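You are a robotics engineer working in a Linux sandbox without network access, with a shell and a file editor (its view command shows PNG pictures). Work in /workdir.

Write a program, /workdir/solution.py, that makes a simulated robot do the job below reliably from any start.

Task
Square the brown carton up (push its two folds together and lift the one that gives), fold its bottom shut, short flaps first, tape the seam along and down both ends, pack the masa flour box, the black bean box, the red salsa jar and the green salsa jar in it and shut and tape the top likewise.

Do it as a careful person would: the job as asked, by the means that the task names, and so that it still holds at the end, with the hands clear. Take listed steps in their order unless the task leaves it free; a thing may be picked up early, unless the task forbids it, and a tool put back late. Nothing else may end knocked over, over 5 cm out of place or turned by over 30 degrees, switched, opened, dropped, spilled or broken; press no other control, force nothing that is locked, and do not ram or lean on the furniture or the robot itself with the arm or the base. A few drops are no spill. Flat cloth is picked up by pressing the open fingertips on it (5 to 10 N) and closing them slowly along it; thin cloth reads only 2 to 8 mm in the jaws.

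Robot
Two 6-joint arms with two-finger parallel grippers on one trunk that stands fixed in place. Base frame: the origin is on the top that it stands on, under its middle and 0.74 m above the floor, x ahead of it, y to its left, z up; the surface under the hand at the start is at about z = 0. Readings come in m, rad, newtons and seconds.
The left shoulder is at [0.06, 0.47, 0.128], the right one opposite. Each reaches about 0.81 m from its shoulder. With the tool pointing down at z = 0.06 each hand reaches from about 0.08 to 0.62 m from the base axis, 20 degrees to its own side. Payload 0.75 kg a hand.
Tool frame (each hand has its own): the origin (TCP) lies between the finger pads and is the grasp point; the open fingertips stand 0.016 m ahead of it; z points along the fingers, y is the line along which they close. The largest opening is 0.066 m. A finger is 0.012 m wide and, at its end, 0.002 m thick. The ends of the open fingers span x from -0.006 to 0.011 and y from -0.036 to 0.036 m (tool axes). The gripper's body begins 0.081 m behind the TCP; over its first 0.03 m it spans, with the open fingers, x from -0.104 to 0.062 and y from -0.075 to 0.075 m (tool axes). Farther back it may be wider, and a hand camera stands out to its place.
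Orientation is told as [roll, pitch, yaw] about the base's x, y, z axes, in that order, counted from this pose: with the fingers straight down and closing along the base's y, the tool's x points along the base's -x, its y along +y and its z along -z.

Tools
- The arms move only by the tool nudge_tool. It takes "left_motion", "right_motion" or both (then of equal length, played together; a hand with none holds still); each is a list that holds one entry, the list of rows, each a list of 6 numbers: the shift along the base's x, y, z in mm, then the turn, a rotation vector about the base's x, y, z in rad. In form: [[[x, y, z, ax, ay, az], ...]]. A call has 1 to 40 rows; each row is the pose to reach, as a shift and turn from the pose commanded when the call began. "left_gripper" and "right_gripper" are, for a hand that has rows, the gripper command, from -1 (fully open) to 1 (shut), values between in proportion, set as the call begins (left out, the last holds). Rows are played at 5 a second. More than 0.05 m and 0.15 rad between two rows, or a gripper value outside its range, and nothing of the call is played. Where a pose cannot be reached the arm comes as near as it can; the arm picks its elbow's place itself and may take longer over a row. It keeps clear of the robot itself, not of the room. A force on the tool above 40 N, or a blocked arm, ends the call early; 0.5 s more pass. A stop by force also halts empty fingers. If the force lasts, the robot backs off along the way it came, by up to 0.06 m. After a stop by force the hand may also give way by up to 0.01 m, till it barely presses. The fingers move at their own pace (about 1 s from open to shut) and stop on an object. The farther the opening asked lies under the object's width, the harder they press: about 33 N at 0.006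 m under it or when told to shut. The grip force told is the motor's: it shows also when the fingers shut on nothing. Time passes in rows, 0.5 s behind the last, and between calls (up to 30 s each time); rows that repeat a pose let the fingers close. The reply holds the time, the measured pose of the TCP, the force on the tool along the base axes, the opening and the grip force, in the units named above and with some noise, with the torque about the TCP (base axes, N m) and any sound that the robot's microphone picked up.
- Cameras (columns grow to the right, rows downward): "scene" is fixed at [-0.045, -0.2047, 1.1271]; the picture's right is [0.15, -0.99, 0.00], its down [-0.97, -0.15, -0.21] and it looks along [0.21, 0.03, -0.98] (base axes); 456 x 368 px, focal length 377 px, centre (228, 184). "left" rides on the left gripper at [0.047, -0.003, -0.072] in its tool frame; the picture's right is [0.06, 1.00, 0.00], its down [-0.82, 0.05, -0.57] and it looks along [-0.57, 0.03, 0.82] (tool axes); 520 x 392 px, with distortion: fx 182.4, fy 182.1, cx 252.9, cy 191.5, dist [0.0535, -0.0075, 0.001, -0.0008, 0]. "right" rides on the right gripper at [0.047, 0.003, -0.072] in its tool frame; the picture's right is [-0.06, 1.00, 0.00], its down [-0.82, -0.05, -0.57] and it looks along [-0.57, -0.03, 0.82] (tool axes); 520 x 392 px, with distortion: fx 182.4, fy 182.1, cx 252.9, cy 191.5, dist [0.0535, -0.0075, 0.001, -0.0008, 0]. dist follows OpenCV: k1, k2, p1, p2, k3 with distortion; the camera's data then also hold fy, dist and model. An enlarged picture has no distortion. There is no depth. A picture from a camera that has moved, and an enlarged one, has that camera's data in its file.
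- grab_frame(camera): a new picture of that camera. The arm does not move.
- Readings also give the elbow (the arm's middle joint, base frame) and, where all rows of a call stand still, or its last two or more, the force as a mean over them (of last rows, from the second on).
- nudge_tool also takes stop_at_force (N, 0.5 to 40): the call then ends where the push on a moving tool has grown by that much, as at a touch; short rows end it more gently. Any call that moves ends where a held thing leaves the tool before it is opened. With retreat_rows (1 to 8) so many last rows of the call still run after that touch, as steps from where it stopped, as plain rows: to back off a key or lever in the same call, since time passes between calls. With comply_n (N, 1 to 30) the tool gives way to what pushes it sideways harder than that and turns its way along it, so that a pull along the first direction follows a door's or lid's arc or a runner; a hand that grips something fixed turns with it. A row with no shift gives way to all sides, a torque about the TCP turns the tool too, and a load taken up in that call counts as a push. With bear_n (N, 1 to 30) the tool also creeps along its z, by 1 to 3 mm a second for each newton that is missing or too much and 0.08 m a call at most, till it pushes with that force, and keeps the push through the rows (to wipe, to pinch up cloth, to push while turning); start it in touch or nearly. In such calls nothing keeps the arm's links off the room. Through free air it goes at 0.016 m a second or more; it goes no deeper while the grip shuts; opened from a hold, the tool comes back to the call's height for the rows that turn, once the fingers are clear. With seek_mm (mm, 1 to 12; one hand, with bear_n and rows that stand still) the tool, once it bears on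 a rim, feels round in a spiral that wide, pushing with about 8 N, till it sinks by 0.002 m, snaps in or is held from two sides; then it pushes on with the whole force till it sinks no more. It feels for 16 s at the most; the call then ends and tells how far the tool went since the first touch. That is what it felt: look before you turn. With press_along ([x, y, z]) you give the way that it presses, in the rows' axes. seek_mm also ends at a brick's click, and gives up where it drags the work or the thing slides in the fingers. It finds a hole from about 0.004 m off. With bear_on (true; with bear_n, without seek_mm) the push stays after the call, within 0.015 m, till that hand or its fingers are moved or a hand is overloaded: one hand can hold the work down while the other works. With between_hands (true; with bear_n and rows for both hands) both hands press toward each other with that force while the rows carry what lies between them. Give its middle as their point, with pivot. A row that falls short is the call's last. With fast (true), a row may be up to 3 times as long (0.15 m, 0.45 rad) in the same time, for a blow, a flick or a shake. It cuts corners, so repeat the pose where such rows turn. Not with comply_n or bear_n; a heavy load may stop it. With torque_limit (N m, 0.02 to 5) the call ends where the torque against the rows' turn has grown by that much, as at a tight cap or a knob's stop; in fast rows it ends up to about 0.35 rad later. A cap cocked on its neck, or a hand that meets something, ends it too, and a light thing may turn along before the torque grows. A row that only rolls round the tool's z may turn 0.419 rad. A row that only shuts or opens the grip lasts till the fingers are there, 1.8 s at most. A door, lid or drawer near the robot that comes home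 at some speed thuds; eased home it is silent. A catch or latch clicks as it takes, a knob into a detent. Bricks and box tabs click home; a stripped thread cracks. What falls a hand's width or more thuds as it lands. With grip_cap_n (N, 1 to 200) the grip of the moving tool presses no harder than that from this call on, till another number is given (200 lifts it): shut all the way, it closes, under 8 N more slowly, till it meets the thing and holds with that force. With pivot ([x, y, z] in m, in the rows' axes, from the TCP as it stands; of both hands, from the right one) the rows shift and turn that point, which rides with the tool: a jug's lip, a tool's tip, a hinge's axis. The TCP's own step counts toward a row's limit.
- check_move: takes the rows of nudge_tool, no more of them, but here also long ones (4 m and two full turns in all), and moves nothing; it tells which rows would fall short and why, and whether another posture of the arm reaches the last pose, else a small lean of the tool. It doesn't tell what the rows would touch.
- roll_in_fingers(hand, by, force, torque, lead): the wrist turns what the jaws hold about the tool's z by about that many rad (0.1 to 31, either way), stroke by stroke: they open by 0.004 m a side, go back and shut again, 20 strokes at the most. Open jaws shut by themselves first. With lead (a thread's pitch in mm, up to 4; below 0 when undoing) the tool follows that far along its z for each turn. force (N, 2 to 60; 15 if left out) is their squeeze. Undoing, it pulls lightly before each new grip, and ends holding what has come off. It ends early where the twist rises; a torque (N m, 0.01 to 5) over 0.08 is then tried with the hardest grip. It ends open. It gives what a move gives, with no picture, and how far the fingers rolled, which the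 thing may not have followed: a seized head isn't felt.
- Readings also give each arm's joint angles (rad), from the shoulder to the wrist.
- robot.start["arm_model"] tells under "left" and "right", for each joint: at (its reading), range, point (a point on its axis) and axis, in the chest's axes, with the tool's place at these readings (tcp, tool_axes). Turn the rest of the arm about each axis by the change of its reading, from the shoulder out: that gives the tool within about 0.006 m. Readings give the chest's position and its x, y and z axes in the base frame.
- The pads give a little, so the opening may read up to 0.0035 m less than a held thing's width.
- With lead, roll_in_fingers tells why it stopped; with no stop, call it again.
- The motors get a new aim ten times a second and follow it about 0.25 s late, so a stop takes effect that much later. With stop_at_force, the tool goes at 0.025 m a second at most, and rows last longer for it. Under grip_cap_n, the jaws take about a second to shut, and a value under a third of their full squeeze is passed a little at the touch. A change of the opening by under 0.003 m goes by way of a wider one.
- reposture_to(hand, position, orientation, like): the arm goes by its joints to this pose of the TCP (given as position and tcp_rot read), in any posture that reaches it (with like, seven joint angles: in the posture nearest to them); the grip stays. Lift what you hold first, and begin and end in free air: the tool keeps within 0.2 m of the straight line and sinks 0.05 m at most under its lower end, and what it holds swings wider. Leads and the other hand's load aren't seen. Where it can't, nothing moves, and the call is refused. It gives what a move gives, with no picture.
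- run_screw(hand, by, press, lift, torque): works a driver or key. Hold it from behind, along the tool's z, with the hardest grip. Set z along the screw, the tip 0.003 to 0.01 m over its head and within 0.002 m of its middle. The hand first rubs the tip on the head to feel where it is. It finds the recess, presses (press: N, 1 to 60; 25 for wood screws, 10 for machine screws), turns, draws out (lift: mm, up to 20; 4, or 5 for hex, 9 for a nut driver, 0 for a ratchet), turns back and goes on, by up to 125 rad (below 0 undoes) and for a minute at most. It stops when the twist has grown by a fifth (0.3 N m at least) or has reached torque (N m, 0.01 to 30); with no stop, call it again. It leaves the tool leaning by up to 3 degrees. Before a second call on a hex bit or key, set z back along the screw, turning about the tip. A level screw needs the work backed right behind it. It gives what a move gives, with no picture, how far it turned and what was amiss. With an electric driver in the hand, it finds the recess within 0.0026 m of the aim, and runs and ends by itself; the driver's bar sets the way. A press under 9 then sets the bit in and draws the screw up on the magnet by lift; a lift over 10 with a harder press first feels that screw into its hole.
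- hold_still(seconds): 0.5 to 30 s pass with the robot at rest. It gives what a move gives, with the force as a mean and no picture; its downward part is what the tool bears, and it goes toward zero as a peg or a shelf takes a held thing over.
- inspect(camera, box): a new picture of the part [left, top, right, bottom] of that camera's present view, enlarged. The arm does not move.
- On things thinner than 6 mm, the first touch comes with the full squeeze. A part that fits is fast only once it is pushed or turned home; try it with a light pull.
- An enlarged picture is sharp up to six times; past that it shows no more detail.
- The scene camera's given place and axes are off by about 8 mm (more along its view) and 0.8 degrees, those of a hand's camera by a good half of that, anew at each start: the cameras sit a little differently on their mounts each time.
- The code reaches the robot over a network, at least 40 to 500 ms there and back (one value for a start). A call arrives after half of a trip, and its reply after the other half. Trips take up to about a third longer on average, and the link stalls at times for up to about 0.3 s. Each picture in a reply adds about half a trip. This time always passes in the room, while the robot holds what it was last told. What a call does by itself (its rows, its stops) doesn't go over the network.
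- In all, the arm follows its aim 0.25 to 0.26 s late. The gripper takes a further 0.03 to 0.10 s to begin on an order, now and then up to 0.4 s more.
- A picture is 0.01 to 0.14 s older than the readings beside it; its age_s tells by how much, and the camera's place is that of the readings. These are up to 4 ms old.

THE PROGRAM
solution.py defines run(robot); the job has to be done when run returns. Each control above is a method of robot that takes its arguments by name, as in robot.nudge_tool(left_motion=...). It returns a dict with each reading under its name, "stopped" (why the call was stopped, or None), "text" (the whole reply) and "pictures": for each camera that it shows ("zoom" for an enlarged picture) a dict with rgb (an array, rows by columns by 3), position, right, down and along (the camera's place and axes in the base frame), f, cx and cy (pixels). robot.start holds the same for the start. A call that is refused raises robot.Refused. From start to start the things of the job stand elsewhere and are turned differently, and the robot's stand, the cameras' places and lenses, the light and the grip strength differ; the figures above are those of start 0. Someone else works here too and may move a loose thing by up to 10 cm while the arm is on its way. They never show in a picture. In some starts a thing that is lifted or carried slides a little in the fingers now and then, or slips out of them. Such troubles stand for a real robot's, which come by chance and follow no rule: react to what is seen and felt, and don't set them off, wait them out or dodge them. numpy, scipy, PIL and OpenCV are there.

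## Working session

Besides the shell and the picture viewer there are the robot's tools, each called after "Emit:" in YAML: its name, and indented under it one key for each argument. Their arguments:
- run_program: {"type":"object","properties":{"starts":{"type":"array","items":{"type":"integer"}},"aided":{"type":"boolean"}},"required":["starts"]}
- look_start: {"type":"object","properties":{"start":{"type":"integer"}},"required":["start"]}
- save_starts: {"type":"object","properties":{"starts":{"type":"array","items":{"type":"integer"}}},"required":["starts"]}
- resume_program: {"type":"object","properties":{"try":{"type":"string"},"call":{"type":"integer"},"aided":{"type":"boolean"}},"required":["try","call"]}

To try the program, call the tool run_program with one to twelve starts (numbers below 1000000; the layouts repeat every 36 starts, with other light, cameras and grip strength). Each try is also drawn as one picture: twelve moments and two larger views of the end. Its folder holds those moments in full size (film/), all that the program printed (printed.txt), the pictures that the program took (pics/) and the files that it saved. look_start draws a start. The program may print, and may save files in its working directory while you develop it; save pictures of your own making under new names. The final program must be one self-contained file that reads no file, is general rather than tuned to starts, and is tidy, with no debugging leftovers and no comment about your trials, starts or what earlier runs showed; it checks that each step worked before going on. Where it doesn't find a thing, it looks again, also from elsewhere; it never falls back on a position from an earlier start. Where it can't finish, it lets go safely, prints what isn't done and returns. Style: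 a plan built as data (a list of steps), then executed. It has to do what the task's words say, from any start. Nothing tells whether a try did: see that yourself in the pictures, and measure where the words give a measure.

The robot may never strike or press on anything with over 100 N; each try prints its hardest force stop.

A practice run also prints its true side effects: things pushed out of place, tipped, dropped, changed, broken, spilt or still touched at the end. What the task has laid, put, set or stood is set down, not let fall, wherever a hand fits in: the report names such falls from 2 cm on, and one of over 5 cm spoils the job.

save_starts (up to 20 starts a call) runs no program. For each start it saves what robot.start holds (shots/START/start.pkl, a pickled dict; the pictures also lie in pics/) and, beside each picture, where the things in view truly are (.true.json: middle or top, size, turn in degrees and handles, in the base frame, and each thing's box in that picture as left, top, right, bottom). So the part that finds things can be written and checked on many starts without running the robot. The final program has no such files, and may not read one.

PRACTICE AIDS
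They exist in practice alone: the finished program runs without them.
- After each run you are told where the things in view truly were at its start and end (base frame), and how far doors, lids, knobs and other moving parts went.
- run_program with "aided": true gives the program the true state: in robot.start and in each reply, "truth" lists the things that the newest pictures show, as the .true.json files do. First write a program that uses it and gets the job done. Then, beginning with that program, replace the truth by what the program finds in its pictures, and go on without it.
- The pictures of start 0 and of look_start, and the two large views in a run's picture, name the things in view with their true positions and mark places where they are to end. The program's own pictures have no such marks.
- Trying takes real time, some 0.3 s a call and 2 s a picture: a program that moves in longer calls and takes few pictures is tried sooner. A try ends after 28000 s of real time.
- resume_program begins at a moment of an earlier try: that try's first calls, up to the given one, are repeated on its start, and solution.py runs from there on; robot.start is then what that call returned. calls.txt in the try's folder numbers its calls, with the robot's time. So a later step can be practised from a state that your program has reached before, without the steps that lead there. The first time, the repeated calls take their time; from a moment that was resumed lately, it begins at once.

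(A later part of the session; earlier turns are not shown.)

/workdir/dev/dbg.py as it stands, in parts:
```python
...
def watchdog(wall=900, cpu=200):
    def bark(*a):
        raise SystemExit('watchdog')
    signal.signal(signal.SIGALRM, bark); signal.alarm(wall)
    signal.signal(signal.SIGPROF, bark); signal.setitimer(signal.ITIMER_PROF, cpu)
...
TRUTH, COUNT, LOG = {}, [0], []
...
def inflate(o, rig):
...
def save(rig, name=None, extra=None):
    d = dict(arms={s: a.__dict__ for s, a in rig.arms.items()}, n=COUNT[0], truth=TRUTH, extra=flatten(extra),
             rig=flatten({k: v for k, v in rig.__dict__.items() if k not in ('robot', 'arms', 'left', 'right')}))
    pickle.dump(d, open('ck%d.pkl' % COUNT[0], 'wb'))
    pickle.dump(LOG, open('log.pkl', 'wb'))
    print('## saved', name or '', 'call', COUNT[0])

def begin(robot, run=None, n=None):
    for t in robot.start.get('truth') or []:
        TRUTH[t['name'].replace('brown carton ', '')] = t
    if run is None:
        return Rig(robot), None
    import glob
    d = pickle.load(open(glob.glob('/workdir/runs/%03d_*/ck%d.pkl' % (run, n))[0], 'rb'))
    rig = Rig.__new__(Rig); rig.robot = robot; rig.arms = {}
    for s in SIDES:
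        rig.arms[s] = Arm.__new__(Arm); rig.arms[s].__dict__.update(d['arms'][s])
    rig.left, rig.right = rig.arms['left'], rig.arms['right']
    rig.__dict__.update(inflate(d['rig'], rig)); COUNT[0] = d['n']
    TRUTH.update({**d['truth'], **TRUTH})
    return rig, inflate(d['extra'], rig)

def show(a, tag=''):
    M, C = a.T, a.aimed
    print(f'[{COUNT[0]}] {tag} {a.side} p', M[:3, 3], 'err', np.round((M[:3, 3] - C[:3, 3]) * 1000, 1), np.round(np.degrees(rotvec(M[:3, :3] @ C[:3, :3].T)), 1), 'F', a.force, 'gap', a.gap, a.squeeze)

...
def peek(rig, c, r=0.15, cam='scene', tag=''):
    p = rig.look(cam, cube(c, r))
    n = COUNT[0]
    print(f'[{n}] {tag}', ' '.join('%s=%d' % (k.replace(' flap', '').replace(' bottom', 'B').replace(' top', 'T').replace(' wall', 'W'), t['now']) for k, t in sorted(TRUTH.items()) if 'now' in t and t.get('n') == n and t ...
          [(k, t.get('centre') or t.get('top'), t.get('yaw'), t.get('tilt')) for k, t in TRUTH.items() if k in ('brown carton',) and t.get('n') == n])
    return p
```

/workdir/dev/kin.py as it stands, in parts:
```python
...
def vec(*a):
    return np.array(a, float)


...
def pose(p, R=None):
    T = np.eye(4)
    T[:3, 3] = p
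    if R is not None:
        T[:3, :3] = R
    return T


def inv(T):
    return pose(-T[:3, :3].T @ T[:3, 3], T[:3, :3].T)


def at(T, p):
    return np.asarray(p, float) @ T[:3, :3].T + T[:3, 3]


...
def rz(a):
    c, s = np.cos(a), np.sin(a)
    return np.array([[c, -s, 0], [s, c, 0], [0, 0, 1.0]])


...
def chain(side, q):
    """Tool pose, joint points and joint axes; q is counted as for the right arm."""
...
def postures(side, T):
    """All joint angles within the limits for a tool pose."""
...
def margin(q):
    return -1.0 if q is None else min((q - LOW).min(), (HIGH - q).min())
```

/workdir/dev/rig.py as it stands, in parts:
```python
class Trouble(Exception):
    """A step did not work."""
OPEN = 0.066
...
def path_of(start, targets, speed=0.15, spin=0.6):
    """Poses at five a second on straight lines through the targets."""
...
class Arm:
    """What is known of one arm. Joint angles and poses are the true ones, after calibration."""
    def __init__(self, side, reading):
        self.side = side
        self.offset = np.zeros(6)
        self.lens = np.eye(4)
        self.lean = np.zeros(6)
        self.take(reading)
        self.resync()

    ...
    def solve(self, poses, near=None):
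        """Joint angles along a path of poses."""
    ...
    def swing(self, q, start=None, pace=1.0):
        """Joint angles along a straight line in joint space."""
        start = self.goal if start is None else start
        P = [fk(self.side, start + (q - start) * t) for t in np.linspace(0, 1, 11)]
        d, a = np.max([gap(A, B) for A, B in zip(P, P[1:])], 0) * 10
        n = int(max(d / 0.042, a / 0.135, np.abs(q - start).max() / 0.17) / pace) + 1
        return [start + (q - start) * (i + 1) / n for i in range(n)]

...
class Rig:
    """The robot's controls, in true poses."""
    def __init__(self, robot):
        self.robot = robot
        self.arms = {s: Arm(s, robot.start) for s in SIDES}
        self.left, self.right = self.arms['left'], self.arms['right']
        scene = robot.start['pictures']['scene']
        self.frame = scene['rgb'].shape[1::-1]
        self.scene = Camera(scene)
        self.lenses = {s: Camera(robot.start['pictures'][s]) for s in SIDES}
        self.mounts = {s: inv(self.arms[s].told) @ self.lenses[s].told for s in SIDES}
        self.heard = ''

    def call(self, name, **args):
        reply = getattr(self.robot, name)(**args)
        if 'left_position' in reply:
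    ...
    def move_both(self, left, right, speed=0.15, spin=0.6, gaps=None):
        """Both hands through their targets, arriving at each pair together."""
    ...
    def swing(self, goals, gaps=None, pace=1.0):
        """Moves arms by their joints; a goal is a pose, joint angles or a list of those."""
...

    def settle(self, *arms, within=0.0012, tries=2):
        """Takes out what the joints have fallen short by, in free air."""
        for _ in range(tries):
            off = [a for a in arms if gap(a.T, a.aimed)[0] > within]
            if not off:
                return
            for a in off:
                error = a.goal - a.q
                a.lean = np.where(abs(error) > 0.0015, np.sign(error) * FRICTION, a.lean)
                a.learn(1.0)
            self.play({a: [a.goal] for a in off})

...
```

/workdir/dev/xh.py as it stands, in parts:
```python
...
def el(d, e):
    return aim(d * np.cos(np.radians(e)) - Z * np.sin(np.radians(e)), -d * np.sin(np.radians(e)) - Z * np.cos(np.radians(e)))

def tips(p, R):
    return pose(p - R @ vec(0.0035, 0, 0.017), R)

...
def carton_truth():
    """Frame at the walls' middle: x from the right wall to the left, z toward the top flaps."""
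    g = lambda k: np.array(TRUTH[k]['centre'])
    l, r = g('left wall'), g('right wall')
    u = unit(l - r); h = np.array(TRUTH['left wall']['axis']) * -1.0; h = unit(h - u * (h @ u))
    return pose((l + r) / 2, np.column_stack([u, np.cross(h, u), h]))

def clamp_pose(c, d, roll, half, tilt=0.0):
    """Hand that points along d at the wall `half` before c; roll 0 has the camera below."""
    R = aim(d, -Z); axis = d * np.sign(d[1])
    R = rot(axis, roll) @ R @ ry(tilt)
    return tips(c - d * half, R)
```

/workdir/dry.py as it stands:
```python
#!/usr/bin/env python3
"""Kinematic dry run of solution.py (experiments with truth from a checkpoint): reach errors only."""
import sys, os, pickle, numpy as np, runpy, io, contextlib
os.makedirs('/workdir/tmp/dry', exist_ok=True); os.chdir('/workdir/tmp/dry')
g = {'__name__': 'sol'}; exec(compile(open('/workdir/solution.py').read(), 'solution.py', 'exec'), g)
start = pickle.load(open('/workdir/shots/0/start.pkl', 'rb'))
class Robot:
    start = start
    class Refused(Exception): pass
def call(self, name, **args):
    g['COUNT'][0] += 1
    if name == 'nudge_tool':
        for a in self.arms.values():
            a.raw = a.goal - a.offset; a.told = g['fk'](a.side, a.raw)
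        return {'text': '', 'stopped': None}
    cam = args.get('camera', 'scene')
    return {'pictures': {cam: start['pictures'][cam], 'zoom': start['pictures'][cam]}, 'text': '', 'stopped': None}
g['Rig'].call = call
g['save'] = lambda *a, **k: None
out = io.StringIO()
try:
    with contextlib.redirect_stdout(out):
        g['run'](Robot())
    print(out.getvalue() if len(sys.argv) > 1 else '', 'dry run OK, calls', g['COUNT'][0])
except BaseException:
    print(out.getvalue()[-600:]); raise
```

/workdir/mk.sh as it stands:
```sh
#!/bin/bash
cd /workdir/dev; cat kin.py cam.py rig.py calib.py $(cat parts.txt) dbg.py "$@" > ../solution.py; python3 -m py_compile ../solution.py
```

View /workdir/start0/pics/000_scene.png

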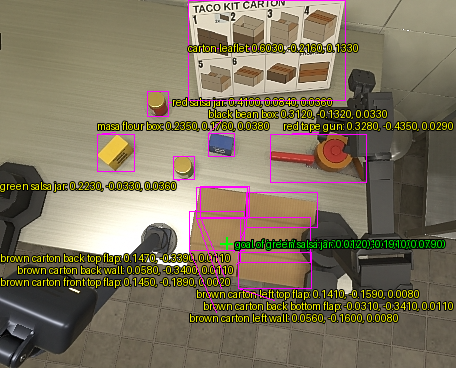

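```bash
cd /workdir; ls runs/007_start0/pics | head -30; ls runs/025_start0 runs/025_start0/pics; cat runs/025_start0/printed.txt | head -60
```

```text
000_left.json
000_left.png
000_right.json
000_right.png
000_scene.json
000_scene.png
002_zoom.json
002_zoom.png
004_right.json
004_right.png
007_right.json
007_right.png
010_right.json
010_right.png
013_right.json
013_right.png
015_right.json
015_right.png
018_right.json
018_right.png
020_right.json
020_right.png
024_zoom.json
024_zoom.png
026_zoom.json
026_zoom.png
029_zoom.json
029_zoom.png
032_zoom.json
032_zoom.png
runs/025_start0:
calls.txt
ck157.pkl
ck176.pkl
film
film.png
log.pkl
pics
printed.txt
solution.py

runs/025_start0/pics:
187_zoom.json
187_zoom.png
191_zoom.json
191_zoom.png
193_zoom.json
193_zoom.png
197_zoom.json
197_zoom.png
202_zoom.json
202_zoom.png
204_zoom.json
204_zoom.png
207_zoom.json
207_zoom.png
209_zoom.json
209_zoom.png
211_zoom.json
211_zoom.png
213_zoom.json
213_zoom.png
215_zoom.json
215_zoom.png
218_zoom.json
218_zoom.png
[[ 0.1447  0.      0.9895  0.2405]
 [ 0.9895 -0.     -0.1447 -0.012 ]
 [ 0.      1.     -0.      0.078 ]
 [ 0.      0.      0.      1.    ]]
[-0.4714  0.3352  2.441   1.2648 -1.456  -0.3477] [ 0.6409  0.2095  2.8041 -0.7888 -1.4804  0.0907]
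   !! 150 ['stopped in row 2 (right hand): the arm was blocked (hand on something outside); the commanded pose is now the measured one']
[150]  left p [0.2631 0.1427 0.0896] err [0.3 0.4 0.2] [-0.1  0.1  0.1] F [ 3.5 -3.1 -6.7] gap 0.0654 0.1
[150]  right p [ 0.2556 -0.1815  0.0924] err [ 0.3 -0.5  0.5] [ 0.1  0.  -0.1] F [ 3.3  1.1 -6.6] gap 0.0659 0.1
[151]  left p [0.2586 0.1092 0.085 ] err [0.9 3.5 3.5] [-0.1 -0.1  0.5] F [-2.7  4.6  3.7] gap 0.0654 0.1
[151]  right p [ 0.2332 -0.1366  0.0843] err [ 9.9 -6.8  2.8] [ 0.1  0.  -2.6] F [ 1.  -8.   3.7] gap 0.0659 0.1
[152]  backB=1 backT=0 backW=151 frontT=1 leftB=1 leftT=0 leftW=28 rightT=0 rightW=28 [('brown carton', [0.229, 0.115, 0.005], -111.0, 2)]
[153]  left p [0.2744 0.0705 0.175 ] err [0.9 1.5 5. ] [ 0.4 -0.5  0.7] F [-3.8  3.3  0.3] gap 0.0654 0.1
[153]  right p [ 0.2731 -0.1696  0.1723] err [-0.4 -0.6  2.3] [-0.7 -0.3 -0.2] F [-5.7 -1.   0.4] gap 0.0659 0.1
[154]  backB=1 backT=0 backW=134 frontB=1 frontT=1 leftB=0 leftT=0 leftW=45 rightT=0 rightW=45 [('brown carton', [0.235, 0.101, 0.002], -112.0, 0)]
[155]  left p [0.2737 0.0706 0.1309] err [0.2 1.6 4.9] [ 0.5 -0.4  0.5] F [-0.4 -1.3  4.2] gap 0.0653 0.1
[155]  right p [ 0.2737 -0.1703  0.1281] err [ 0.2 -1.3  2.1] [-0.9 -0.2 -0.7] F [1.3 1.9 3.9] gap 0.0659 0.1
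[156]  left p [0.2732 0.1193 0.1251] err [-0.3  2.3 -0.9] [1.  0.2 0.4] F [ 3.3 -4.1 -4.8] gap 0.0654 0.0
[156]  right p [ 0.2725 -0.2182  0.1271] err [-1.  -1.2  1.1] [-0.9  0.4 -0.4] F [ 4.6  2.1 -5.5] gap 0.0659 0.0
[157]  backB=1 backT=0 backW=139 frontB=1 frontT=1 leftB=0 leftT=0 leftW=40 rightT=0 rightW=40 [('brown carton', [0.234, 0.106, 0.002], -112.0, 0)]
[[ 0.3722 -0.0052  0.9282  0.2135]
 [ 0.9281 -0.0131 -0.3722  0.0525]
 [ 0.0141  0.9999 -0.      0.0525]
 [ 0.      0.      0.      1.    ]]
## saved  call 157
[161]  left p [0.2686 0.0326 0.2286] err [-1.4  0.1  2.1] [-0.2 -0.1 -0.4] F [-3.1  6.7 -3.8] gap 0.0654 0.1
[161]  right p [ 0.2706 -0.1326  0.2252] err [ 0.6 -0.1 -1.3] [ 0.3  0.3 -0.1] F [-3.7 -6.2 -3.9] gap 0.0659 0.0
[162] pushed backB=1 backT=0 backW=134 frontT=1 leftB=0 leftT=0 leftW=45 rightB=0 rightT=0 rightW=45 [('brown carton', [0.231, 0.102, 0.002], -112.0, 0)]
[163]  left p [0.2683 0.079  0.2334] err [-1.7 -2.1 -0.1] [ 0.3 -0.1 -0.3] F [ 4.8 -5.3  1.5] gap 0.0654 0.1
[163]  right p [ 0.2696 -0.1794  0.2321] err [-0.4  1.7 -1.4] [0.1 0.6 0.3] F [4.4 5.  1.6] gap 0.0659 0.0
[164] free backB=1 backT=0 backW=134 frontB=1 frontT=1 leftB=0 leftT=0 leftW=45 rightT=0 rightW=45 [('brown carton', [0.231, 0.102, 0.002], -112.0, 0)]
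[165]  left p [0.269  0.0126 0.1954] err [-1.   1.2  1.2] [-0.3 -0.2 -0.1] F [-3.3  6.9 -3.2] gap 0.0654 0.1
[165]  right p [ 0.2695 -0.1112  0.1928] err [-0.5  0.2 -1.3] [ 0.2  0.5 -0. ] F [-3.4 -6.1 -2.1] gap 0.0659 0.0
[166] pushed backB=1 backT=0 backW=134 frontT=1 leftB=0 leftT=0 leftW=45 rightB=0 rightT=0 rightW=45 [('brown carton', [0.231, 0.102, 0.002], -112.0, 0)]
[167]  left p [0.2695 0.0792 0.2333] err [-0.5 -1.9 -0.2] [-0.1 -0.3 -0.2] F [ 4.4 -5.3  0.4] gap 0.0654 0.0
[167]  right p [ 0.2699 -0.1795  0.2329] err [-0.1  1.5 -0.6] [0.2 0.4 0.3] F [3.8 4.6 2.1] gap 0.0659 0.2
[168] free backB=1 backT=0 backW=134 frontB=1 frontT=1 leftB=0 leftT=0 leftW=45 rightT=0 rightW=45 [('brown carton', [0.231, 0.102, 0.002], -112.0, 0)]
[169]  left p [0.2692 0.0131 0.1752] err [-0.8  0.8  2.1] [-0.2 -0.  -0.4] F [-2.8  7.8 -1.8] gap 0.0654 0.1
[169]  right p [ 0.2706 -0.1119  0.172 ] err [ 0.6  0.4 -1.1] [ 0.1  0.2 -0.1] F [-4.1 -6.7 -2.6] gap 0.0659 0.2
[170] pushed backB=1 backT=0 backW=134 frontT=1 leftB=0 leftT=0 leftW=45 rightB=0 rightT=0 rightW=45 [('brown carton', [0.231, 0.102, 0.002], -112.0, 0)]
[171]  left p [0.2694 0.0792 0.2326] err [-0.6 -1.9 -0.9] [ 0.3 -0.1 -0.2] F [ 5.6 -5.1  1.8] gap 0.0654 0.1
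[171]  right p [ 0.2705 -0.1785  0.2324] err [ 0.5  2.5 -1.1] [-0.1  0.3  0.2] F [5.4 4.4 2.1] gap 0.0659 0.1
[172] free backB=1 backT=0 backW=134 frontB=1 frontT=1 leftB=0 leftT=0 leftW=45 rightT=0 rightW=45 [('brown carton', [0.231, 0.102, 0.002], -112.0, 0)]
[173]  left p [0.2691 0.0196 0.1607] err [-0.9  0.1  2.4] [-0.2 -0.3  0. ] F [-3.3  7.6 -1. ] gap 0.0654 0.0
[173]  right p [ 0.2702 -0.1191  0.1571] err [ 0.2  0.3 -1.1] [ 0.2  0.3 -0.4] F [-3.5 -6.1 -1.9] gap 0.0659 0.1
[174] pushed backB=1 backT=0 backW=134 frontT=1 leftB=0 leftT=0 leftW=45 rightB=0 rightT=0 rightW=45 [('brown carton', [0.231, 0.102, 0.002], -112.0, 0)]
[175]  left p [0.2684 0.079  0.2333] err [-1.6 -2.1 -0.2] [ 0.3 -0.3 -0.3] F [ 4.9 -5.8  1.4] gap 0.0654 0.0
[175]  right p [ 0.2691 -0.1794  0.2322] err [-0.9  1.6 -1.3] [-0.2  0.2  0.3] F [3.8 3.4 0.9] gap 0.0659 0.1
[176] free backB=1 backT=0 backW=134 frontB=1 frontT=1 leftB=0 leftT=0 leftW=45 rightT=0 rightW=45 [('brown carton', [0.231, 0.102, 0.002], -112.0, 0)]
## saved  call 176
```

```bash
cd /workdir; python3 - <<'E'
import cv2,numpy as np
im=cv2.imread('runs/007_start0/pics/024_zoom.png'); print(im.shape)
im2=cv2.imread('runs/007_start0/pics/010_right.png'); print(im2.shape)
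im3=cv2.imread('runs/007_start0/pics/002_zoom.png')
cv2.imwrite('tmp/m.png',cv2.resize(im3,None,fx=1.3,fy=1.3))
E
ls runs/025_start0/film
```

```text
(392, 520, 3)
(392, 520, 3)
00_235s.png
01_247s.png
02_247s.png
03_263s.png
04_279s.png
05_279s.png
06_296s.png
07_296s.png
08_314s.png
09_332s.png
10_332s.png
11_333s.png
```

View /workdir/tmp/m.png

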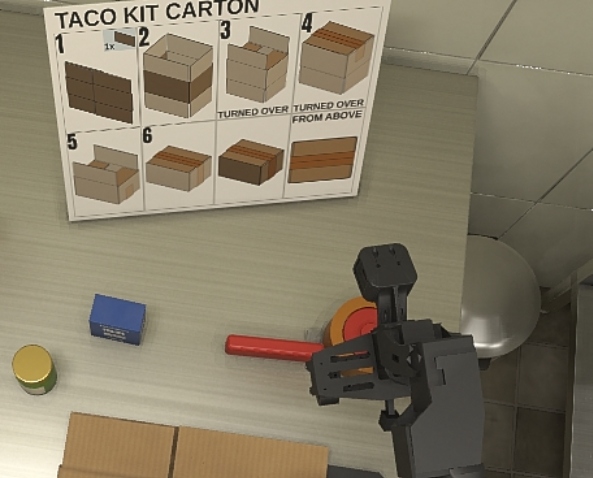

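View /workdir/runs/025_start0/film.png

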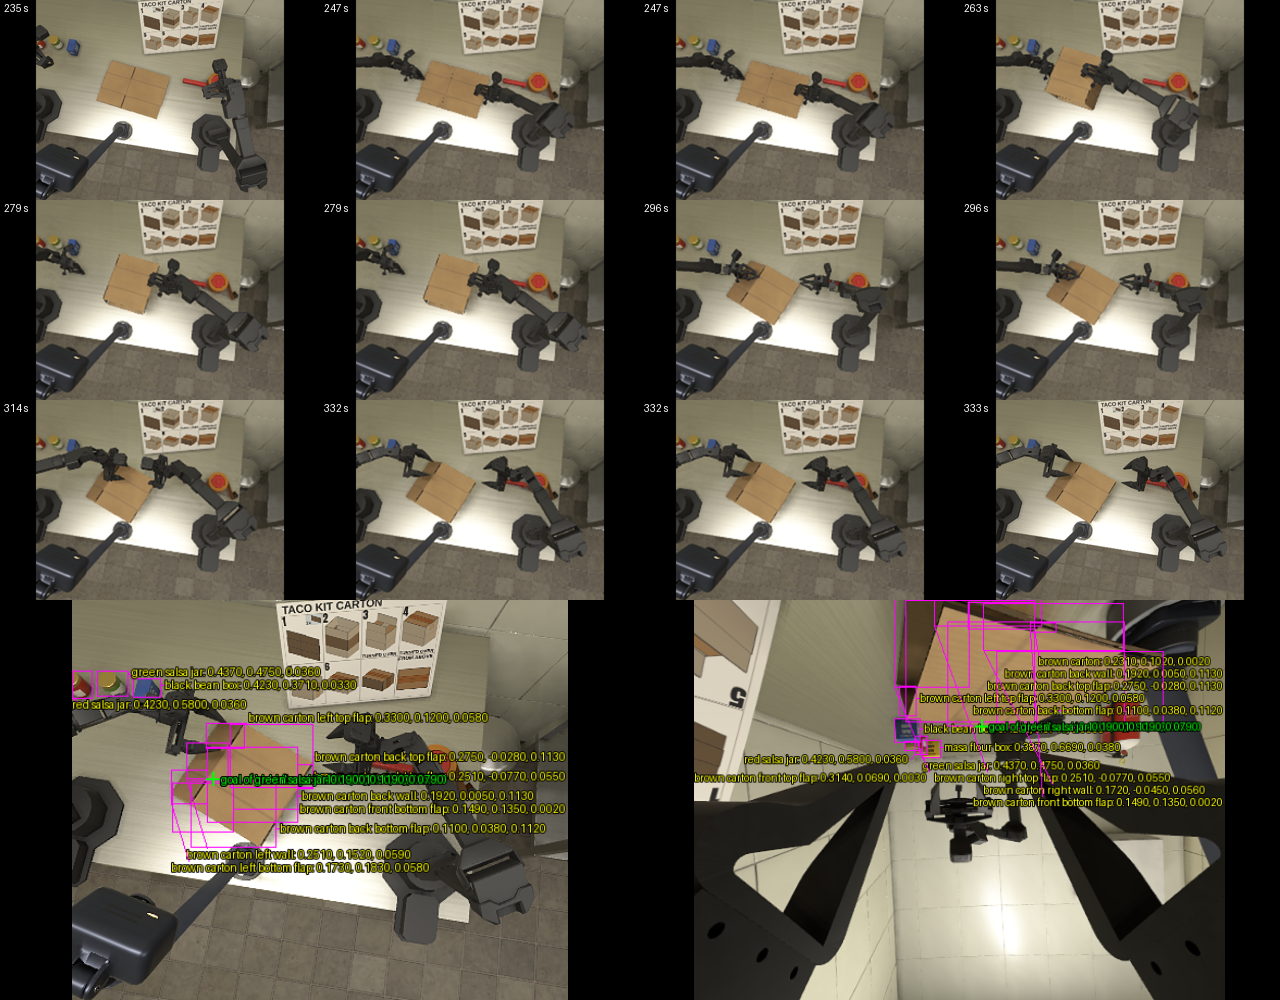

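```bash
cd /workdir/dev; cat > space.py <<'E'


# Balls that cover the hand (tool axes: x, y, z, radius) and the table's fixtures (middle, half sizes).
HULL = np.array([(3, 34, 11, 8), (3, -34, 11, 8), (3, 0, 11, 8), (0, 39, -12, 17), (0, -39, -12, 17), (-2, 40, -45, 28),
                 (-2, -40, -45, 28), (0, 56, -85, 27), (0, -56, -85, 27), (0, 0, -85, 27), (45, 0, -81, 22),
                 (-88, 0, -117, 32), (-50, 0, -115, 22), (-9, 0, -125, 35), (0, 0, -165, 36), (0, 0, -200, 42)]) / 1000
FIXTURES = {'pole': (pose((0, 0, 0.6)), vec(0.02, 0.02, 0.6)), 'pole foot': (pose((0, 0, 0)), vec(0.045, 0.045, 0.03)),
            'table': (pose((0, 0, -0.5)), vec(2, 2, 0.5)), 'wall': (pose((1.18, 0, 0)), vec(0.5, 2, 2)),
            'left base': (pose((0.04, 0.47, 0)), vec(0.09, 0.08, 0.1)),
            'right base': (pose((0.04, -0.47, 0)), vec(0.09, 0.08, 0.1))}


def balls(side, q, load=None):
    """Balls that cover the forearm, the hand and what it holds."""
    T, points, _ = chain(side, q)
    hull = HULL if load is None else np.vstack([HULL, load])
    forearm = np.linspace(points[2], points[3], 6)[:-1]
    return np.vstack([at(T, hull[:, :3]), forearm]), np.r_[hull[:, 3], [0.042] * 5]


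class Space:
    """The room round one arm: boxes, and the other arm as it stands."""

    def __init__(self, side, boxes, other, load=None):
        self.side, self.other, self.load, self.names = side, other, load, list(boxes)
        self.frames = np.array([inv(T) for T, _ in boxes.values()])
        self.halves = np.array([half for _, half in boxes.values()])

    def gaps(self, q):
        """The arm's distance from each box and, last, from the other arm."""
        p, r = balls(self.side, q, self.load)
        d = abs(p @ self.frames[:, :3, :3].transpose(0, 2, 1) + self.frames[:, None, :3, 3]) - self.halves[:, None]
        boxes = np.linalg.norm(d.clip(0), axis=2) + d.max(2).clip(None, 0) - r
        arms = np.linalg.norm(p[:, None] - self.other[0], axis=2) - r[:, None] - self.other[1]
        return np.r_[boxes.min(1), arms.min()]

    def route(self, start, goal, room=0.02):
        """Corners of a free way through joint space; near its ends it may be as tight as they are."""
        ends = [(q, self.gaps(q) - 0.002) for q in (start, goal)]

        def free(a, b):
            n = int(np.abs(b - a).max() / 0.04) + 2
            for t in (np.arange(n) * 0.618 + 0.5) % 1:
                q = a + (b - a) * t
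                need = np.min([g + 0.03 * np.abs(q - e).max() for e, g in ends], 0).clip(None, room)
                if (self.gaps(q) < need).any():
                    return False
            return True

        if free(start, goal):
            return [goal]
        chance = np.random.default_rng(0)
        trees, best = [[[start]], [[goal]]], None
        for i in range(600):
            spread = 0.15 + i / 600
            q = start + (goal - start) * chance.uniform(size=6) + chance.normal(size=6) * spread - vec(0, 0.2, 0.1, 0, 0, 0)
            if margin(q) < 0.1:
                continue
            ways = []
            for tree in trees:
                near = sorted(tree, key=lambda way: length(way + [q]) + length([way[-1], q]))[:2]
                way = next((way + [q] for way in near if free(way[-1], q)), None)
                if way:
                    tree.append(way)
                    ways.append(way)
            if len(ways) == 2:
                best = min(filter(None, (best, ways[0] + ways[1][-2::-1])), key=length)
            if best and i > 40:
                return best[1:]
        raise Trouble('the %s arm finds no free way' % self.side)


def length(way):
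    return np.linalg.norm(np.diff(way, axis=0) * vec(1.5, 1.5, 1.5, 1, 1, 0.6), axis=1).sum()
E
python3 - <<'E'
s=open('rig.py').read()
s=s.replace("""        self.lean = np.zeros(6)
        self.take""","""        self.lean = np.zeros(6)
        self.load = None
        self.take""")
s=s.replace("""        self.heard = ''

""","""        self.heard = ''
        self.boxes = dict(FIXTURES)

""",1)
s=s.replace("""    def settle(self""","""    def other(self, arm):
        return self.left if arm is self.right else self.right

    def space(self, arm):
        other = self.other(arm)
        return Space(arm.side, self.boxes, balls(other.side, other.goal, other.load), arm.load)

    def posture(self, arm, poses):
        \"\"\"The joint angles nearest to the present ones from which the tool can pass through these poses.\"\"\"
        path = [poses[0]] + path_of(poses[0], poses[1:])
        for q in sorted(postures(arm.side, poses[0]), key=lambda q: length([arm.goal, q])):
            try:
                joints = arm.solve(path, q)
            except Trouble:
                continue
            if len(joints) < 2 or np.abs(np.diff(joints, axis=0)).max() < 0.6:
                return q
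        raise Trouble('the %s arm cannot reach %s' % (arm.side, np.round(poses[-1][:3, 3], 3)))

    def travel(self, arm, goal, *onward, gap=None):
        \"\"\"Goes round what is in the way, to joint angles or to a pose from which the onward poses are reached.\"\"\"
        q = goal if goal.ndim == 1 else self.posture(arm, [goal, *onward])
        if not self.swing({arm: self.space(arm).route(arm.goal, q)}, None if gap is None else {arm: gap}):
            raise Trouble('the %s arm was stopped on its way' % arm.side)

    def settle(self""")
open('rig.py','w').write(s)
s=open('dbg.py').read()
s=s.replace("rig.arms[s] = Arm.__new__(Arm); rig.arms[s].__dict__","rig.arms[s] = Arm.__new__(Arm); rig.arms[s].load = None; rig.arms[s].__dict__")
s=s.replace("    rig.__dict__.update(inflate(d['rig'], rig)); COUNT","    rig.boxes = dict(FIXTURES)\n    rig.__dict__.update(inflate(d['rig'], rig)); COUNT")
s+='''

_play = Rig.play
QUIET = set()
def _checked(self, joints, gaps=None, **options):
    for a, js in joints.items():
        sp = self.space(a)
        o = self.other(a)
        worst = np.full(len(sp.names) + 1, 9.0)
        for i, q in enumerate(js):
            if o in joints: sp.other = balls(o.side, joints[o][min(i, len(joints[o]) - 1)], o.load)
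            worst = np.minimum(worst, sp.gaps(q))
        bad = {n: round(w * 1000) for n, w in zip(sp.names + ['arm'], worst) if w < (0.005 if n != 'table' else -0.003) and n not in QUIET}
        if bad: print('   ~~', COUNT[0] + 1, a.side, bad)
    return _play(self, joints, gaps, **options)
Rig.play = _checked
DRY = 'dry' in os.getcwd()
'''
open('dbg.py','w').write(s)
E
sed -i 's/cat kin.py cam.py rig.py/cat kin.py cam.py space.py rig.py/' ../mk.sh; cat ../lib.py
cat >> xh.py <<'E'

def truth_boxes(rig):
    for k in ('masa flour box', 'black bean box', 'red salsa jar', 'green salsa jar', 'red tape gun', 'carton leaflet'):
        if k in TRUTH:
            t = TRUTH[k]
            rig.boxes[k] = (pose(t['centre'], rz(np.radians(t['yaw']))), np.array(t['size']) / 2)
E
cat > e11.py <<'E'
def run(robot):
    watchdog(600)
    rig, _ = begin(robot, 24, 148)
    L, R = rig.left, rig.right
    truth_boxes(rig)
    C = carton_truth(); c, u = C[:3, 3], C[:3, 0]; print(C)
    rig.boxes['carton'] = (C, vec(0.118, 0.078, 0.126))
    def both(c, u, roll, half): return clamp_pose(c, -u, roll, half), clamp_pose(c, u, roll, half)
    def go(*pairs, **k): rig.move_both([p[0] for p in pairs], [p[1] for p in pairs], **k); show(L); show(R)
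    a, b = both(c + 0.02 * Z, u, 0, 0.145)
    rig.travel(R, b, gap=OPEN); rig.travel(L, a, gap=OPEN); print(L.goal, R.goal)
    QUIET.add('carton')
    go(both(c + 0.005 * Z, u, 0, 0.13)); rig.settle(L, R)
    peek(rig, c, 0.2)
    go(both(c + 0.005 * Z, u, 0, 0.102), speed=0.04)
    peek(rig, c, 0.2)
    c2 = vec(0.27, -0.05, 0.17)
    go(both(c + 0.09 * Z, u, 0, 0.102), both(c2, Y, np.pi / 4, 0.102), both(c2, Y, np.pi / 2, 0.102), speed=0.1)
    peek(rig, c2, 0.2)
    c2[2] = 0.126
    go(both(c2, Y, np.pi / 2, 0.102), speed=0.05)
    go(both(c2, Y, np.pi / 2, 0.15), speed=0.05)
    peek(rig, c2, 0.2); print(carton_truth())
    save(rig)
    c2 = carton_truth()[:3, 3] if not DRY else c2
    def flap(d, a, e, r=0.05):
        a = np.radians(a)
        return tips(vec(c2[0], c2[1], 0.173) - d * 0.105 + r * (Z * np.cos(a) + d * np.sin(a)) + 0.005 * (Z * np.sin(a) - d * np.cos(a)), el(d, e))
    def flaps(a, e): return flap(-Y, a, e), flap(Y, a, e)
    go(flaps(-40, 25)); rig.settle(L, R)
    for amax in (45, 90, 115, 135):
        go(*[flaps(a, 35 + 0.2 * a) for a in np.linspace(0, amax, 7)], speed=0.08)
        peek(rig, c2 + 0.05 * Z, 0.17, tag='pushed')
        go(*[flaps(a, 35 + 0.2 * a) for a in np.linspace(amax, -10, 7)], speed=0.1)
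        peek(rig, c2 + 0.05 * Z, 0.17, tag='free')
    save(rig)
E
../mk.sh xh.py e11.py; time ../dry.py 1 | grep -v ' p \['
```

```text
"""Offline access to the solution's parts."""
import os, signal
_src = ''.join(open('/workdir/dev/' + f).read() for f in ['kin.py', 'cam.py', 'rig.py', 'calib.py'] + open('/workdir/dev/parts.txt').read().split() + ['dbg.py', 'xh.py'])
exec(compile(_src, 'lib_src', 'exec')); signal.alarm(0); signal.setitimer(signal.ITIMER_PROF, 0)
open('/workdir/tmp/lib_src', 'w').write(_src)
[[ 0.1408  0.      0.99    0.24  ]
 [ 0.99   -0.     -0.1408 -0.0135]
 [ 0.      1.     -0.      0.078 ]
 [ 0.      0.      0.      1.    ]]
[-0.4971  0.3753  2.4359 -1.9089  1.4575  2.8306] [ 0.6509  0.2747  2.7885 -0.7802 -1.515   0.0551]
[152]   []
[154]   []
[156]   []
   ~~ 157 right {'red tape gun': -1}
   ~~ 158 right {'red tape gun': -14}
[159]   []
[[ 0.1408  0.      0.99    0.24  ]
 [ 0.99   -0.     -0.1408 -0.0135]
 [ 0.      1.     -0.      0.078 ]
 [ 0.      0.      0.      1.    ]]
   ~~ 160 right {'red tape gun': -6}
[162] pushed  []
[164] free  []
[166] pushed  []
[168] free  []
[170] pushed  []
[172] free  []
[174] pushed  []
[176] free  []
 dry run OK, calls 176
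real	0m1.070s
user	0m1.079s
sys	0m0.057s
```

```bash
cd /workdir/dev; sed -i "s/'cam.py', 'rig.py'/'cam.py', 'space.py', 'rig.py'/" ../lib.py; sed -i 's/c2 = vec(0.27, -0.05, 0.17)/c2 = vec(0.25, -0.01, 0.17)/' e11.py; ../mk.sh xh.py e11.py; ../dry.py 1 | grep '~~\|OK'
```

```text
   ~~ 160 right {'red tape gun': 4}
 dry run OK, calls 176
```

Emit:
resume_program:
  try: "024_start0"
  call: 148
  aided: true

```text
start 0: the program ran to its end; ended at 343 s after 32 calls; force stops 0; side effects: none; picture: runs/026_start0/film.png
truly, at the start (base frame, m): masa flour box middle [0.235, 0.176, 0.038], turned 149.0 degrees; brown carton inside top [0.012, -0.191, 0.079], turned -89.0 degrees; black bean box middle [0.312, -0.132, 0.033], turned 86.0 degrees; red salsa jar middle [0.41, 0.084, 0.036], turned 130.0 degrees; green salsa jar middle [0.223, -0.033, 0.036], turned 179.0 degrees; red tape gun middle [0.328, -0.435, 0.029], turned -87.0 degrees; brown carton back top flap middle [0.147, -0.339, 0.011], turned to 0.0 degrees (shut 90.0, open 0.0); brown carton back wall middle [0.058, -0.34, 0.011], turned to 178.0 degrees (shut 90.0, open 0.0); brown carton front top flap middle [0.145, -0.189, 0.002], turned to 0.0 degrees (shut 90.0, open 0.0); brown carton left top flap middle [0.141, -0.159, 0.008], turned to 0.0 degrees (shut 90.0, open 0.0); brown carton back bottom flap middle [-0.031, -0.341, 0.011], turned to 0.0 degrees (shut 90.0, open 0.0); carton leaflet middle [0.603, -0.216, 0.133], turned -76.0 degrees; brown carton left wall middle [0.056, -0.16, 0.008], turned to 2.0 degrees (shut 90.0, open 0.0)
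truly, at the end (base frame, m): brown carton middle [0.173, -0.007, 0.127], turned -90.0 degrees; brown carton inside top [0.249, -0.007, 0.171], turned -90.0 degrees; black bean box middle [0.423, 0.371, 0.033], turned -179.0 degrees; red salsa jar middle [0.423, 0.58, 0.036], turned -166.0 degrees; green salsa jar middle [0.437, 0.475, 0.036], turned -109.0 degrees; brown carton left bottom flap middle [0.249, 0.065, 0.194], turned to 57.2 degrees (shut 90.0, open 0.0); brown carton right bottom flap middle [0.25, -0.084, 0.194], turned to 57.3 degrees (shut 90.0, open 0.0); brown carton left wall middle [0.25, 0.097, 0.127], turned to 88.3 degrees (shut 90.0, open 0.0); brown carton right wall middle [0.249, -0.116, 0.127], turned to 88.3 degrees (shut 90.0, open 0.0); brown carton front bottom flap middle [0.173, -0.007, 0.215], turned to 0.3 degrees (shut 90.0, open 0.0); brown carton back bottom flap middle [0.326, -0.012, 0.215], turned to 0.0 degrees (shut 90.0, open 0.0); brown carton back wall middle [0.326, -0.012, 0.127], turned to 91.7 degrees (shut 90.0, open 0.0); brown carton left top flap middle [0.25, 0.097, 0.042], turned to 0.2 degrees (shut 90.0, open 0.0); brown carton right top flap middle [0.249, -0.116, 0.042], turned to 0.1 degrees (shut 90.0, open 0.0); brown carton front top flap middle [0.174, -0.007, 0.038], turned to 2.0 degrees (shut 90.0, open 0.0); brown carton back top flap middle [0.326, -0.012, 0.038], turned to -0.1 degrees (shut 90.0, open 0.0)
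truly, parts that move: brown carton back top flap turns from 90 (shut) to 0 (open) degrees: 0 at the start, -0.1 to 0 on the way, -0.1 at the end; brown carton back wall turns from 90 (shut) to 0 (open) degrees: 178 at the start, 89.5 to 178 on the way, 91.7 at the end; brown carton front top flap turns from 90 (shut) to 0 (open) degrees: 0 at the start, -0.3 to 2 on the way, 2 at the end; brown carton left top flap turns from 90 (shut) to 0 (open) degrees: 0 at the start, 0 to 0.2 on the way, 0.2 at the end; brown carton back bottom flap turns from 90 (shut) to 0 (open) degrees: 0 at the start, 0 to 0 on the way, 0 at the end; brown carton left wall turns from 90 (shut) to 0 (open) degrees: 2 at the start, 2 to 90.5 on the way, 88.3 at the end; brown carton right wall turns from 90 (shut) to 0 (open) degrees: 82.7 at the start, 82.7 to 90.5 on the way, 88.3 at the end; brown carton right top flap turns from 90 (shut) to 0 (open) degrees: 0.1 at the start, 0.1 to 0.1 on the way, 0.1 at the end
 4.2 -5.7  1.9] gap 0.0655 0.1
[167]  right p [ 0.2465 -0.1401  0.2329] err [-1.5  1.9 -0.7] [ 0.  -0.   0.3] F [3.6 4.6 1.3] gap 0.0659 0.1
[168] free backW=89 frontB=0 frontT=0 leftB=17 leftT=0 leftW=90 rightB=17 rightT=0 rightW=90 [('brown carton', [0.173, -0.011, 0.127], -90.0, 90)]
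[169]  left p [0.2498 0.0527 0.1969] err [1.8 1.3 3.2] [-0.6  0.   0.5] F [-3.4  8.7  1.5] gap 0.0654 0.1
[169]  right p [ 0.251  -0.0752  0.1982] err [ 3.  -1.8  4.5] [ 0.7 -0.3 -0.3] F [-2.1 -7.9  1.2] gap 0.0658 0.1
[170] pushed backW=89 frontB=0 frontT=0 leftB=84 leftT=0 leftW=90 rightB=83 rightT=0 rightW=90 [('brown carton', [0.177, -0.011, 0.126], -90.0, 90)]
[171]  left p [0.2464 0.1195 0.2323] err [-1.6 -0.5 -1.2] [ 0.3  0.6 -0.6] F [ 4.  -5.2  1.7] gap 0.0655 0.1
[171]  right p [ 0.2465 -0.1407  0.2334] err [-1.5  1.3 -0.2] [-0.  -0.   0.4] F [4.8 5.5 1.8] gap 0.0659 0.1
[172] free backW=90 frontB=0 frontT=1 leftB=43 leftT=0 leftW=90 rightB=43 rightT=0 rightW=90 [('brown carton', [0.174, -0.011, 0.127], -90.0, 90)]
[173]  left p [0.2496 0.0518 0.1854] err [ 1.6 -0.9 12.7] [-2.  -0.   0.4] F [-1.7  8.1  8.4] gap 0.0655 0.1
[173]  right p [ 0.2498 -0.0736  0.1866] err [ 1.8  1.  13.9] [ 2.1 -0.2 -0.5] F [ -1.1 -10.2  10.9] gap 0.0659 0.1
[174] pushed backW=90 frontT=0 leftB=98 leftT=0 leftW=89 rightB=98 rightT=0 rightW=89 [('brown carton', [0.176, -0.01, 0.126], -90.0, 90)]
[175]  left p [0.2463 0.1185 0.2322] err [-1.7 -1.5 -1.3] [ 0.3  0.3 -0.5] F [ 4.  -5.5  1.9] gap 0.0655 0.0
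[175]  right p [ 0.2465 -0.1399  0.2328] err [-1.5  2.1 -0.8] [0.2 0.  0.5] F [5.  5.7 1.8] gap 0.0659 0.0
[176] free backW=90 frontT=2 leftB=53 leftT=0 leftW=89 rightB=52 rightT=0 rightW=89 [('brown carton', [0.173, -0.01, 0.127], -90.0, 90)]
[177]  left p [0.2476 0.0533 0.1843] err [-0.4 -6.7 26.5] [-4.  -0.2  0.9] F [-0.8  6.5 17.7] gap 0.0654 0.1
[177]  right p [ 0.2495 -0.0785  0.1855] err [ 1.5  3.5 27.7] [ 3.9 -0.6 -0.9] F [ -1.7 -16.7  21.7] gap 0.0659 0.2
[178] pushed backW=90 frontB=0 frontT=0 leftB=101 leftT=0 leftW=89 rightB=101 rightT=0 rightW=89 [('brown carton', [0.174, -0.009, 0.126], -90.0, 90)]
[179]  left p [0.2461 0.1192 0.2314] err [-1.9 -0.8 -2.2] [ 0.4  0.5 -0.4] F [ 3.6 -5.1  1.1] gap 0.0655 0.0
[179]  right p [ 0.2471 -0.1408  0.2334] err [-0.9  1.1 -0.2] [-0.2  0.1  0.4] F [4.5 5.2 2.3] gap 0.0659 0.0
[180] free backW=91 frontB=0 frontT=2 leftB=57 leftT=0 leftW=88 rightB=57 rightT=0 rightW=88 [('brown carton', [0.173, -0.007, 0.127], -90.0, 90)]
## saved  call 180
```

```bash
cd /workdir; head -48 runs/026_start0/printed.txt | cut -c1-200; ./mont.py last zoom 4 320 -8: 2>/dev/null || ./mont.py last zoom 4 320
```

```text
[[ 0.1447  0.      0.9895  0.2405]
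 [ 0.9895 -0.     -0.1447 -0.012 ]
 [ 0.      1.     -0.      0.078 ]
 [ 0.      0.      0.      1.    ]]
[-0.4894  0.3767  2.432  -1.8974  1.4603  2.827 ] [ 0.6627  0.2749  2.7874 -0.7645 -1.5135  0.0548]
[151]  left p [0.2606 0.1346 0.0855] err [-1.2  1.1 -1. ] [ 0.3 -0.  -0.4] F [-2.8  2.   4.5] gap 0.0655 0.0
[151]  right p [ 0.2193 -0.1576  0.0851] err [ 0.1 -0.1 -1.4] [-0.2  0.4  0.3] F [-1.4 -2.7  4.4] gap 0.0659 0.0
[154]  backT=0 backW=97 frontB=0 frontT=0 leftT=0 leftW=82 rightT=0 rightW=82 [('brown carton', [0.242, -0.003, 0.002], -98.0, 0)]
[155]  left p [0.2591 0.1109 0.0859] err [ 1.4  5.2 -0.6] [0.1 0.3 0.1] F [-4.4 16.8  4.9] gap 0.0655 0.0
[155]  right p [ 0.2231 -0.1344  0.0886] err [-0.2 -4.6  2.1] [ 0.4 -0.2 -0.6] F [ -3.6 -15.8   5.9] gap 0.0659 0.0
[156]  backT=0 backW=96 frontB=0 frontT=0 leftT=0 leftW=83 rightT=0 rightW=83 [('brown carton', [0.244, -0.003, 0.002], -98.0, 0)]
[157]  left p [0.2585 0.1131 0.1695] err [ 5.   4.1 -0.5] [0.  0.1 1.5] F [1.8 6.8 1.5] gap 0.0655 0.0
[157]  right p [ 0.2577 -0.1331  0.1704] err [ 4.2 -4.1  0.4] [-0.5 -0.5 -1.4] F [-4.  -9.6  0.1] gap 0.0659 0.0
[158]  backT=0 backW=89 frontB=0 leftT=0 leftW=90 rightT=0 rightW=90 [('brown carton', [0.171, -0.01, 0.167], -91.0, 90)]
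[159]  left p [0.2583 0.1133 0.1274] err [4.8 4.3 1.4] [-0.3  0.5  1.4] F [1.6 8.8 7.2] gap 0.065 0.1
[159]  right p [ 0.2588 -0.1336  0.1288] err [ 5.3 -4.6  2.8] [-0.5  0.1 -1.7] F [ 0.8 -9.6  4.7] gap 0.0659 0.1
[160]  left p [0.2509 0.1561 0.1225] err [-2.6 -0.9 -3.5] [ 0.3  0.7 -0.3] F [ 1.6 -2.4 -4.9] gap 0.0658 0.0
[160]  right p [ 0.2506 -0.1761  0.1267] err [-2.9  0.9  0.7] [-0.5  0.1 -0.3] F [ 3.8  4.1 -4.7] gap 0.0659 0.0
[161]  backT=0 backW=89 frontT=0 leftT=0 leftW=90 rightT=0 rightW=90 [('brown carton', [0.171, -0.01, 0.127], -91.0, 90)]
[[ 0.0093  1.     -0.      0.248 ]
 [ 1.     -0.0093 -0.     -0.011 ]
 [ 0.      0.     -1.      0.127 ]
 [ 0.      0.      0.      1.    ]]
## saved  call 161
   ~~ 162 right {'red tape gun': 4}
[162]  left p [0.2487 0.143  0.218 ] err [ 0.7 -0.9 -0.4] [ 0.1  0.7 -0.3] F [ 1.1  0.7 -4.2] gap 0.0658 0.1
[162]  right p [ 0.2493 -0.1655  0.222 ] err [1.3 0.4 3.6] [ 0.2 -0.   0.1] F [ 0.7 -0.6 -4.1] gap 0.0659 0.1
[165]  left p [0.2485 0.0747 0.2265] err [0.5 2.7 0.3] [-0.3  0.3  0.3] F [-3.6  8.8 -2.1] gap 0.0657 0.1
[165]  right p [ 0.2503 -0.0964  0.2265] err [ 2.3 -2.4  0.2] [-0.2 -0.3 -0.2] F [-3.9 -9.8 -2.3] gap 0.0659 0.1
[166] pushed backW=89 frontB=0 frontT=0 leftB=38 leftT=0 leftW=90 rightB=38 rightT=0 rightW=90 [('brown carton', [0.175, -0.011, 0.126], -90.0, 90)]
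[167]  left p [0.2462 0.1189 0.2316] err [-1.8 -1.1 -1.9] [ 0.2  0.2 -0.1] F [ 4.2 -5.7  1.9] gap 0.0655 0.1
[167]  right p [ 0.2465 -0.1401  0.2329] err [-1.5  1.9 -0.7] [ 0.  -0.   0.3] F [3.6 4.6 1.3] gap 0.0659 0.1
[168] free backW=89 frontB=0 frontT=0 leftB=17 leftT=0 leftW=90 rightB=17 rightT=0 rightW=90 [('brown carton', [0.173, -0.011, 0.127], -90.0, 90)]
[169]  left p [0.2498 0.0527 0.1969] err [1.8 1.3 3.2] [-0.6  0.   0.5] F [-3.4  8.7  1.5] gap 0.0654 0.1
[169]  right p [ 0.251  -0.0752  0.1982] err [ 3.  -1.8  4.5] [ 0.7 -0.3 -0.3] F [-2.1 -7.9  1.2] gap 0.0658 0.1
[170] pushed backW=89 frontB=0 frontT=0 leftB=84 leftT=0 leftW=90 rightB=83 rightT=0 rightW=90 [('brown carton', [0.177, -0.011, 0.126], -90.0, 90)]
[171]  left p [0.2464 0.1195 0.2323] err [-1.6 -0.5 -1.2] [ 0.3  0.6 -0.6] F [ 4.  -5.2  1.7] gap 0.0655 0.1
[171]  right p [ 0.2465 -0.1407  0.2334] err [-1.5  1.3 -0.2] [-0.  -0.   0.4] F [4.8 5.5 1.8] gap 0.0659 0.1
[172] free backW=90 frontB=0 frontT=1 leftB=43 leftT=0 leftW=90 rightB=43 rightT=0 rightW=90 [('brown carton', [0.174, -0.011, 0.127], -90.0, 90)]
[173]  left p [0.2496 0.0518 0.1854] err [ 1.6 -0.9 12.7] [-2.  -0.   0.4] F [-1.7  8.1  8.4] gap 0.0655 0.1
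[173]  right p [ 0.2498 -0.0736  0.1866] err [ 1.8  1.  13.9] [ 2.1 -0.2 -0.5] F [ -1.1 -10.2  10.9] gap 0.0659 0.1
[174] pushed backW=90 frontT=0 leftB=98 leftT=0 leftW=89 rightB=98 rightT=0 rightW=89 [('brown carton', [0.176, -0.01, 0.126], -90.0, 90)]
[175]  left p [0.2463 0.1185 0.2322] err [-1.7 -1.5 -1.3] [ 0.3  0.3 -0.5] F [ 4.  -5.5  1.9] gap 0.0655 0.0
[175]  right p [ 0.2465 -0.1399  0.2328] err [-1.5  2.1 -0.8] [0.2 0.  0.5] F [5.  5.7 1.8] gap 0.0659 0.0
[176] free backW=90 frontT=2 leftB=53 leftT=0 leftW=89 rightB=52 rightT=0 rightW=89 [('brown carton', [0.173, -0.01, 0.127], -90.0, 90)]
[177]  left p [0.2476 0.0533 0.1843] err [-0.4 -6.7 26.5] [-4.  -0.2  0.9] F [-0.8  6.5 17.7] gap 0.0654 0.1
[177]  right p [ 0.2495 -0.0785  0.1855] err [ 1.5  3.5 27.7] [ 3.9 -0.6 -0.9] F [ -1.7 -16.7  21.7] gap 0.0659 0.2
[178] pushed backW=90 frontB=0 frontT=0 leftB=101 leftT=0 leftW=89 rightB=101 rightT=0 rightW=89 [('brown carton', [0.174, -0.009, 0.126], -90.0, 90)]
/workdir/runs/026_start0 8
```

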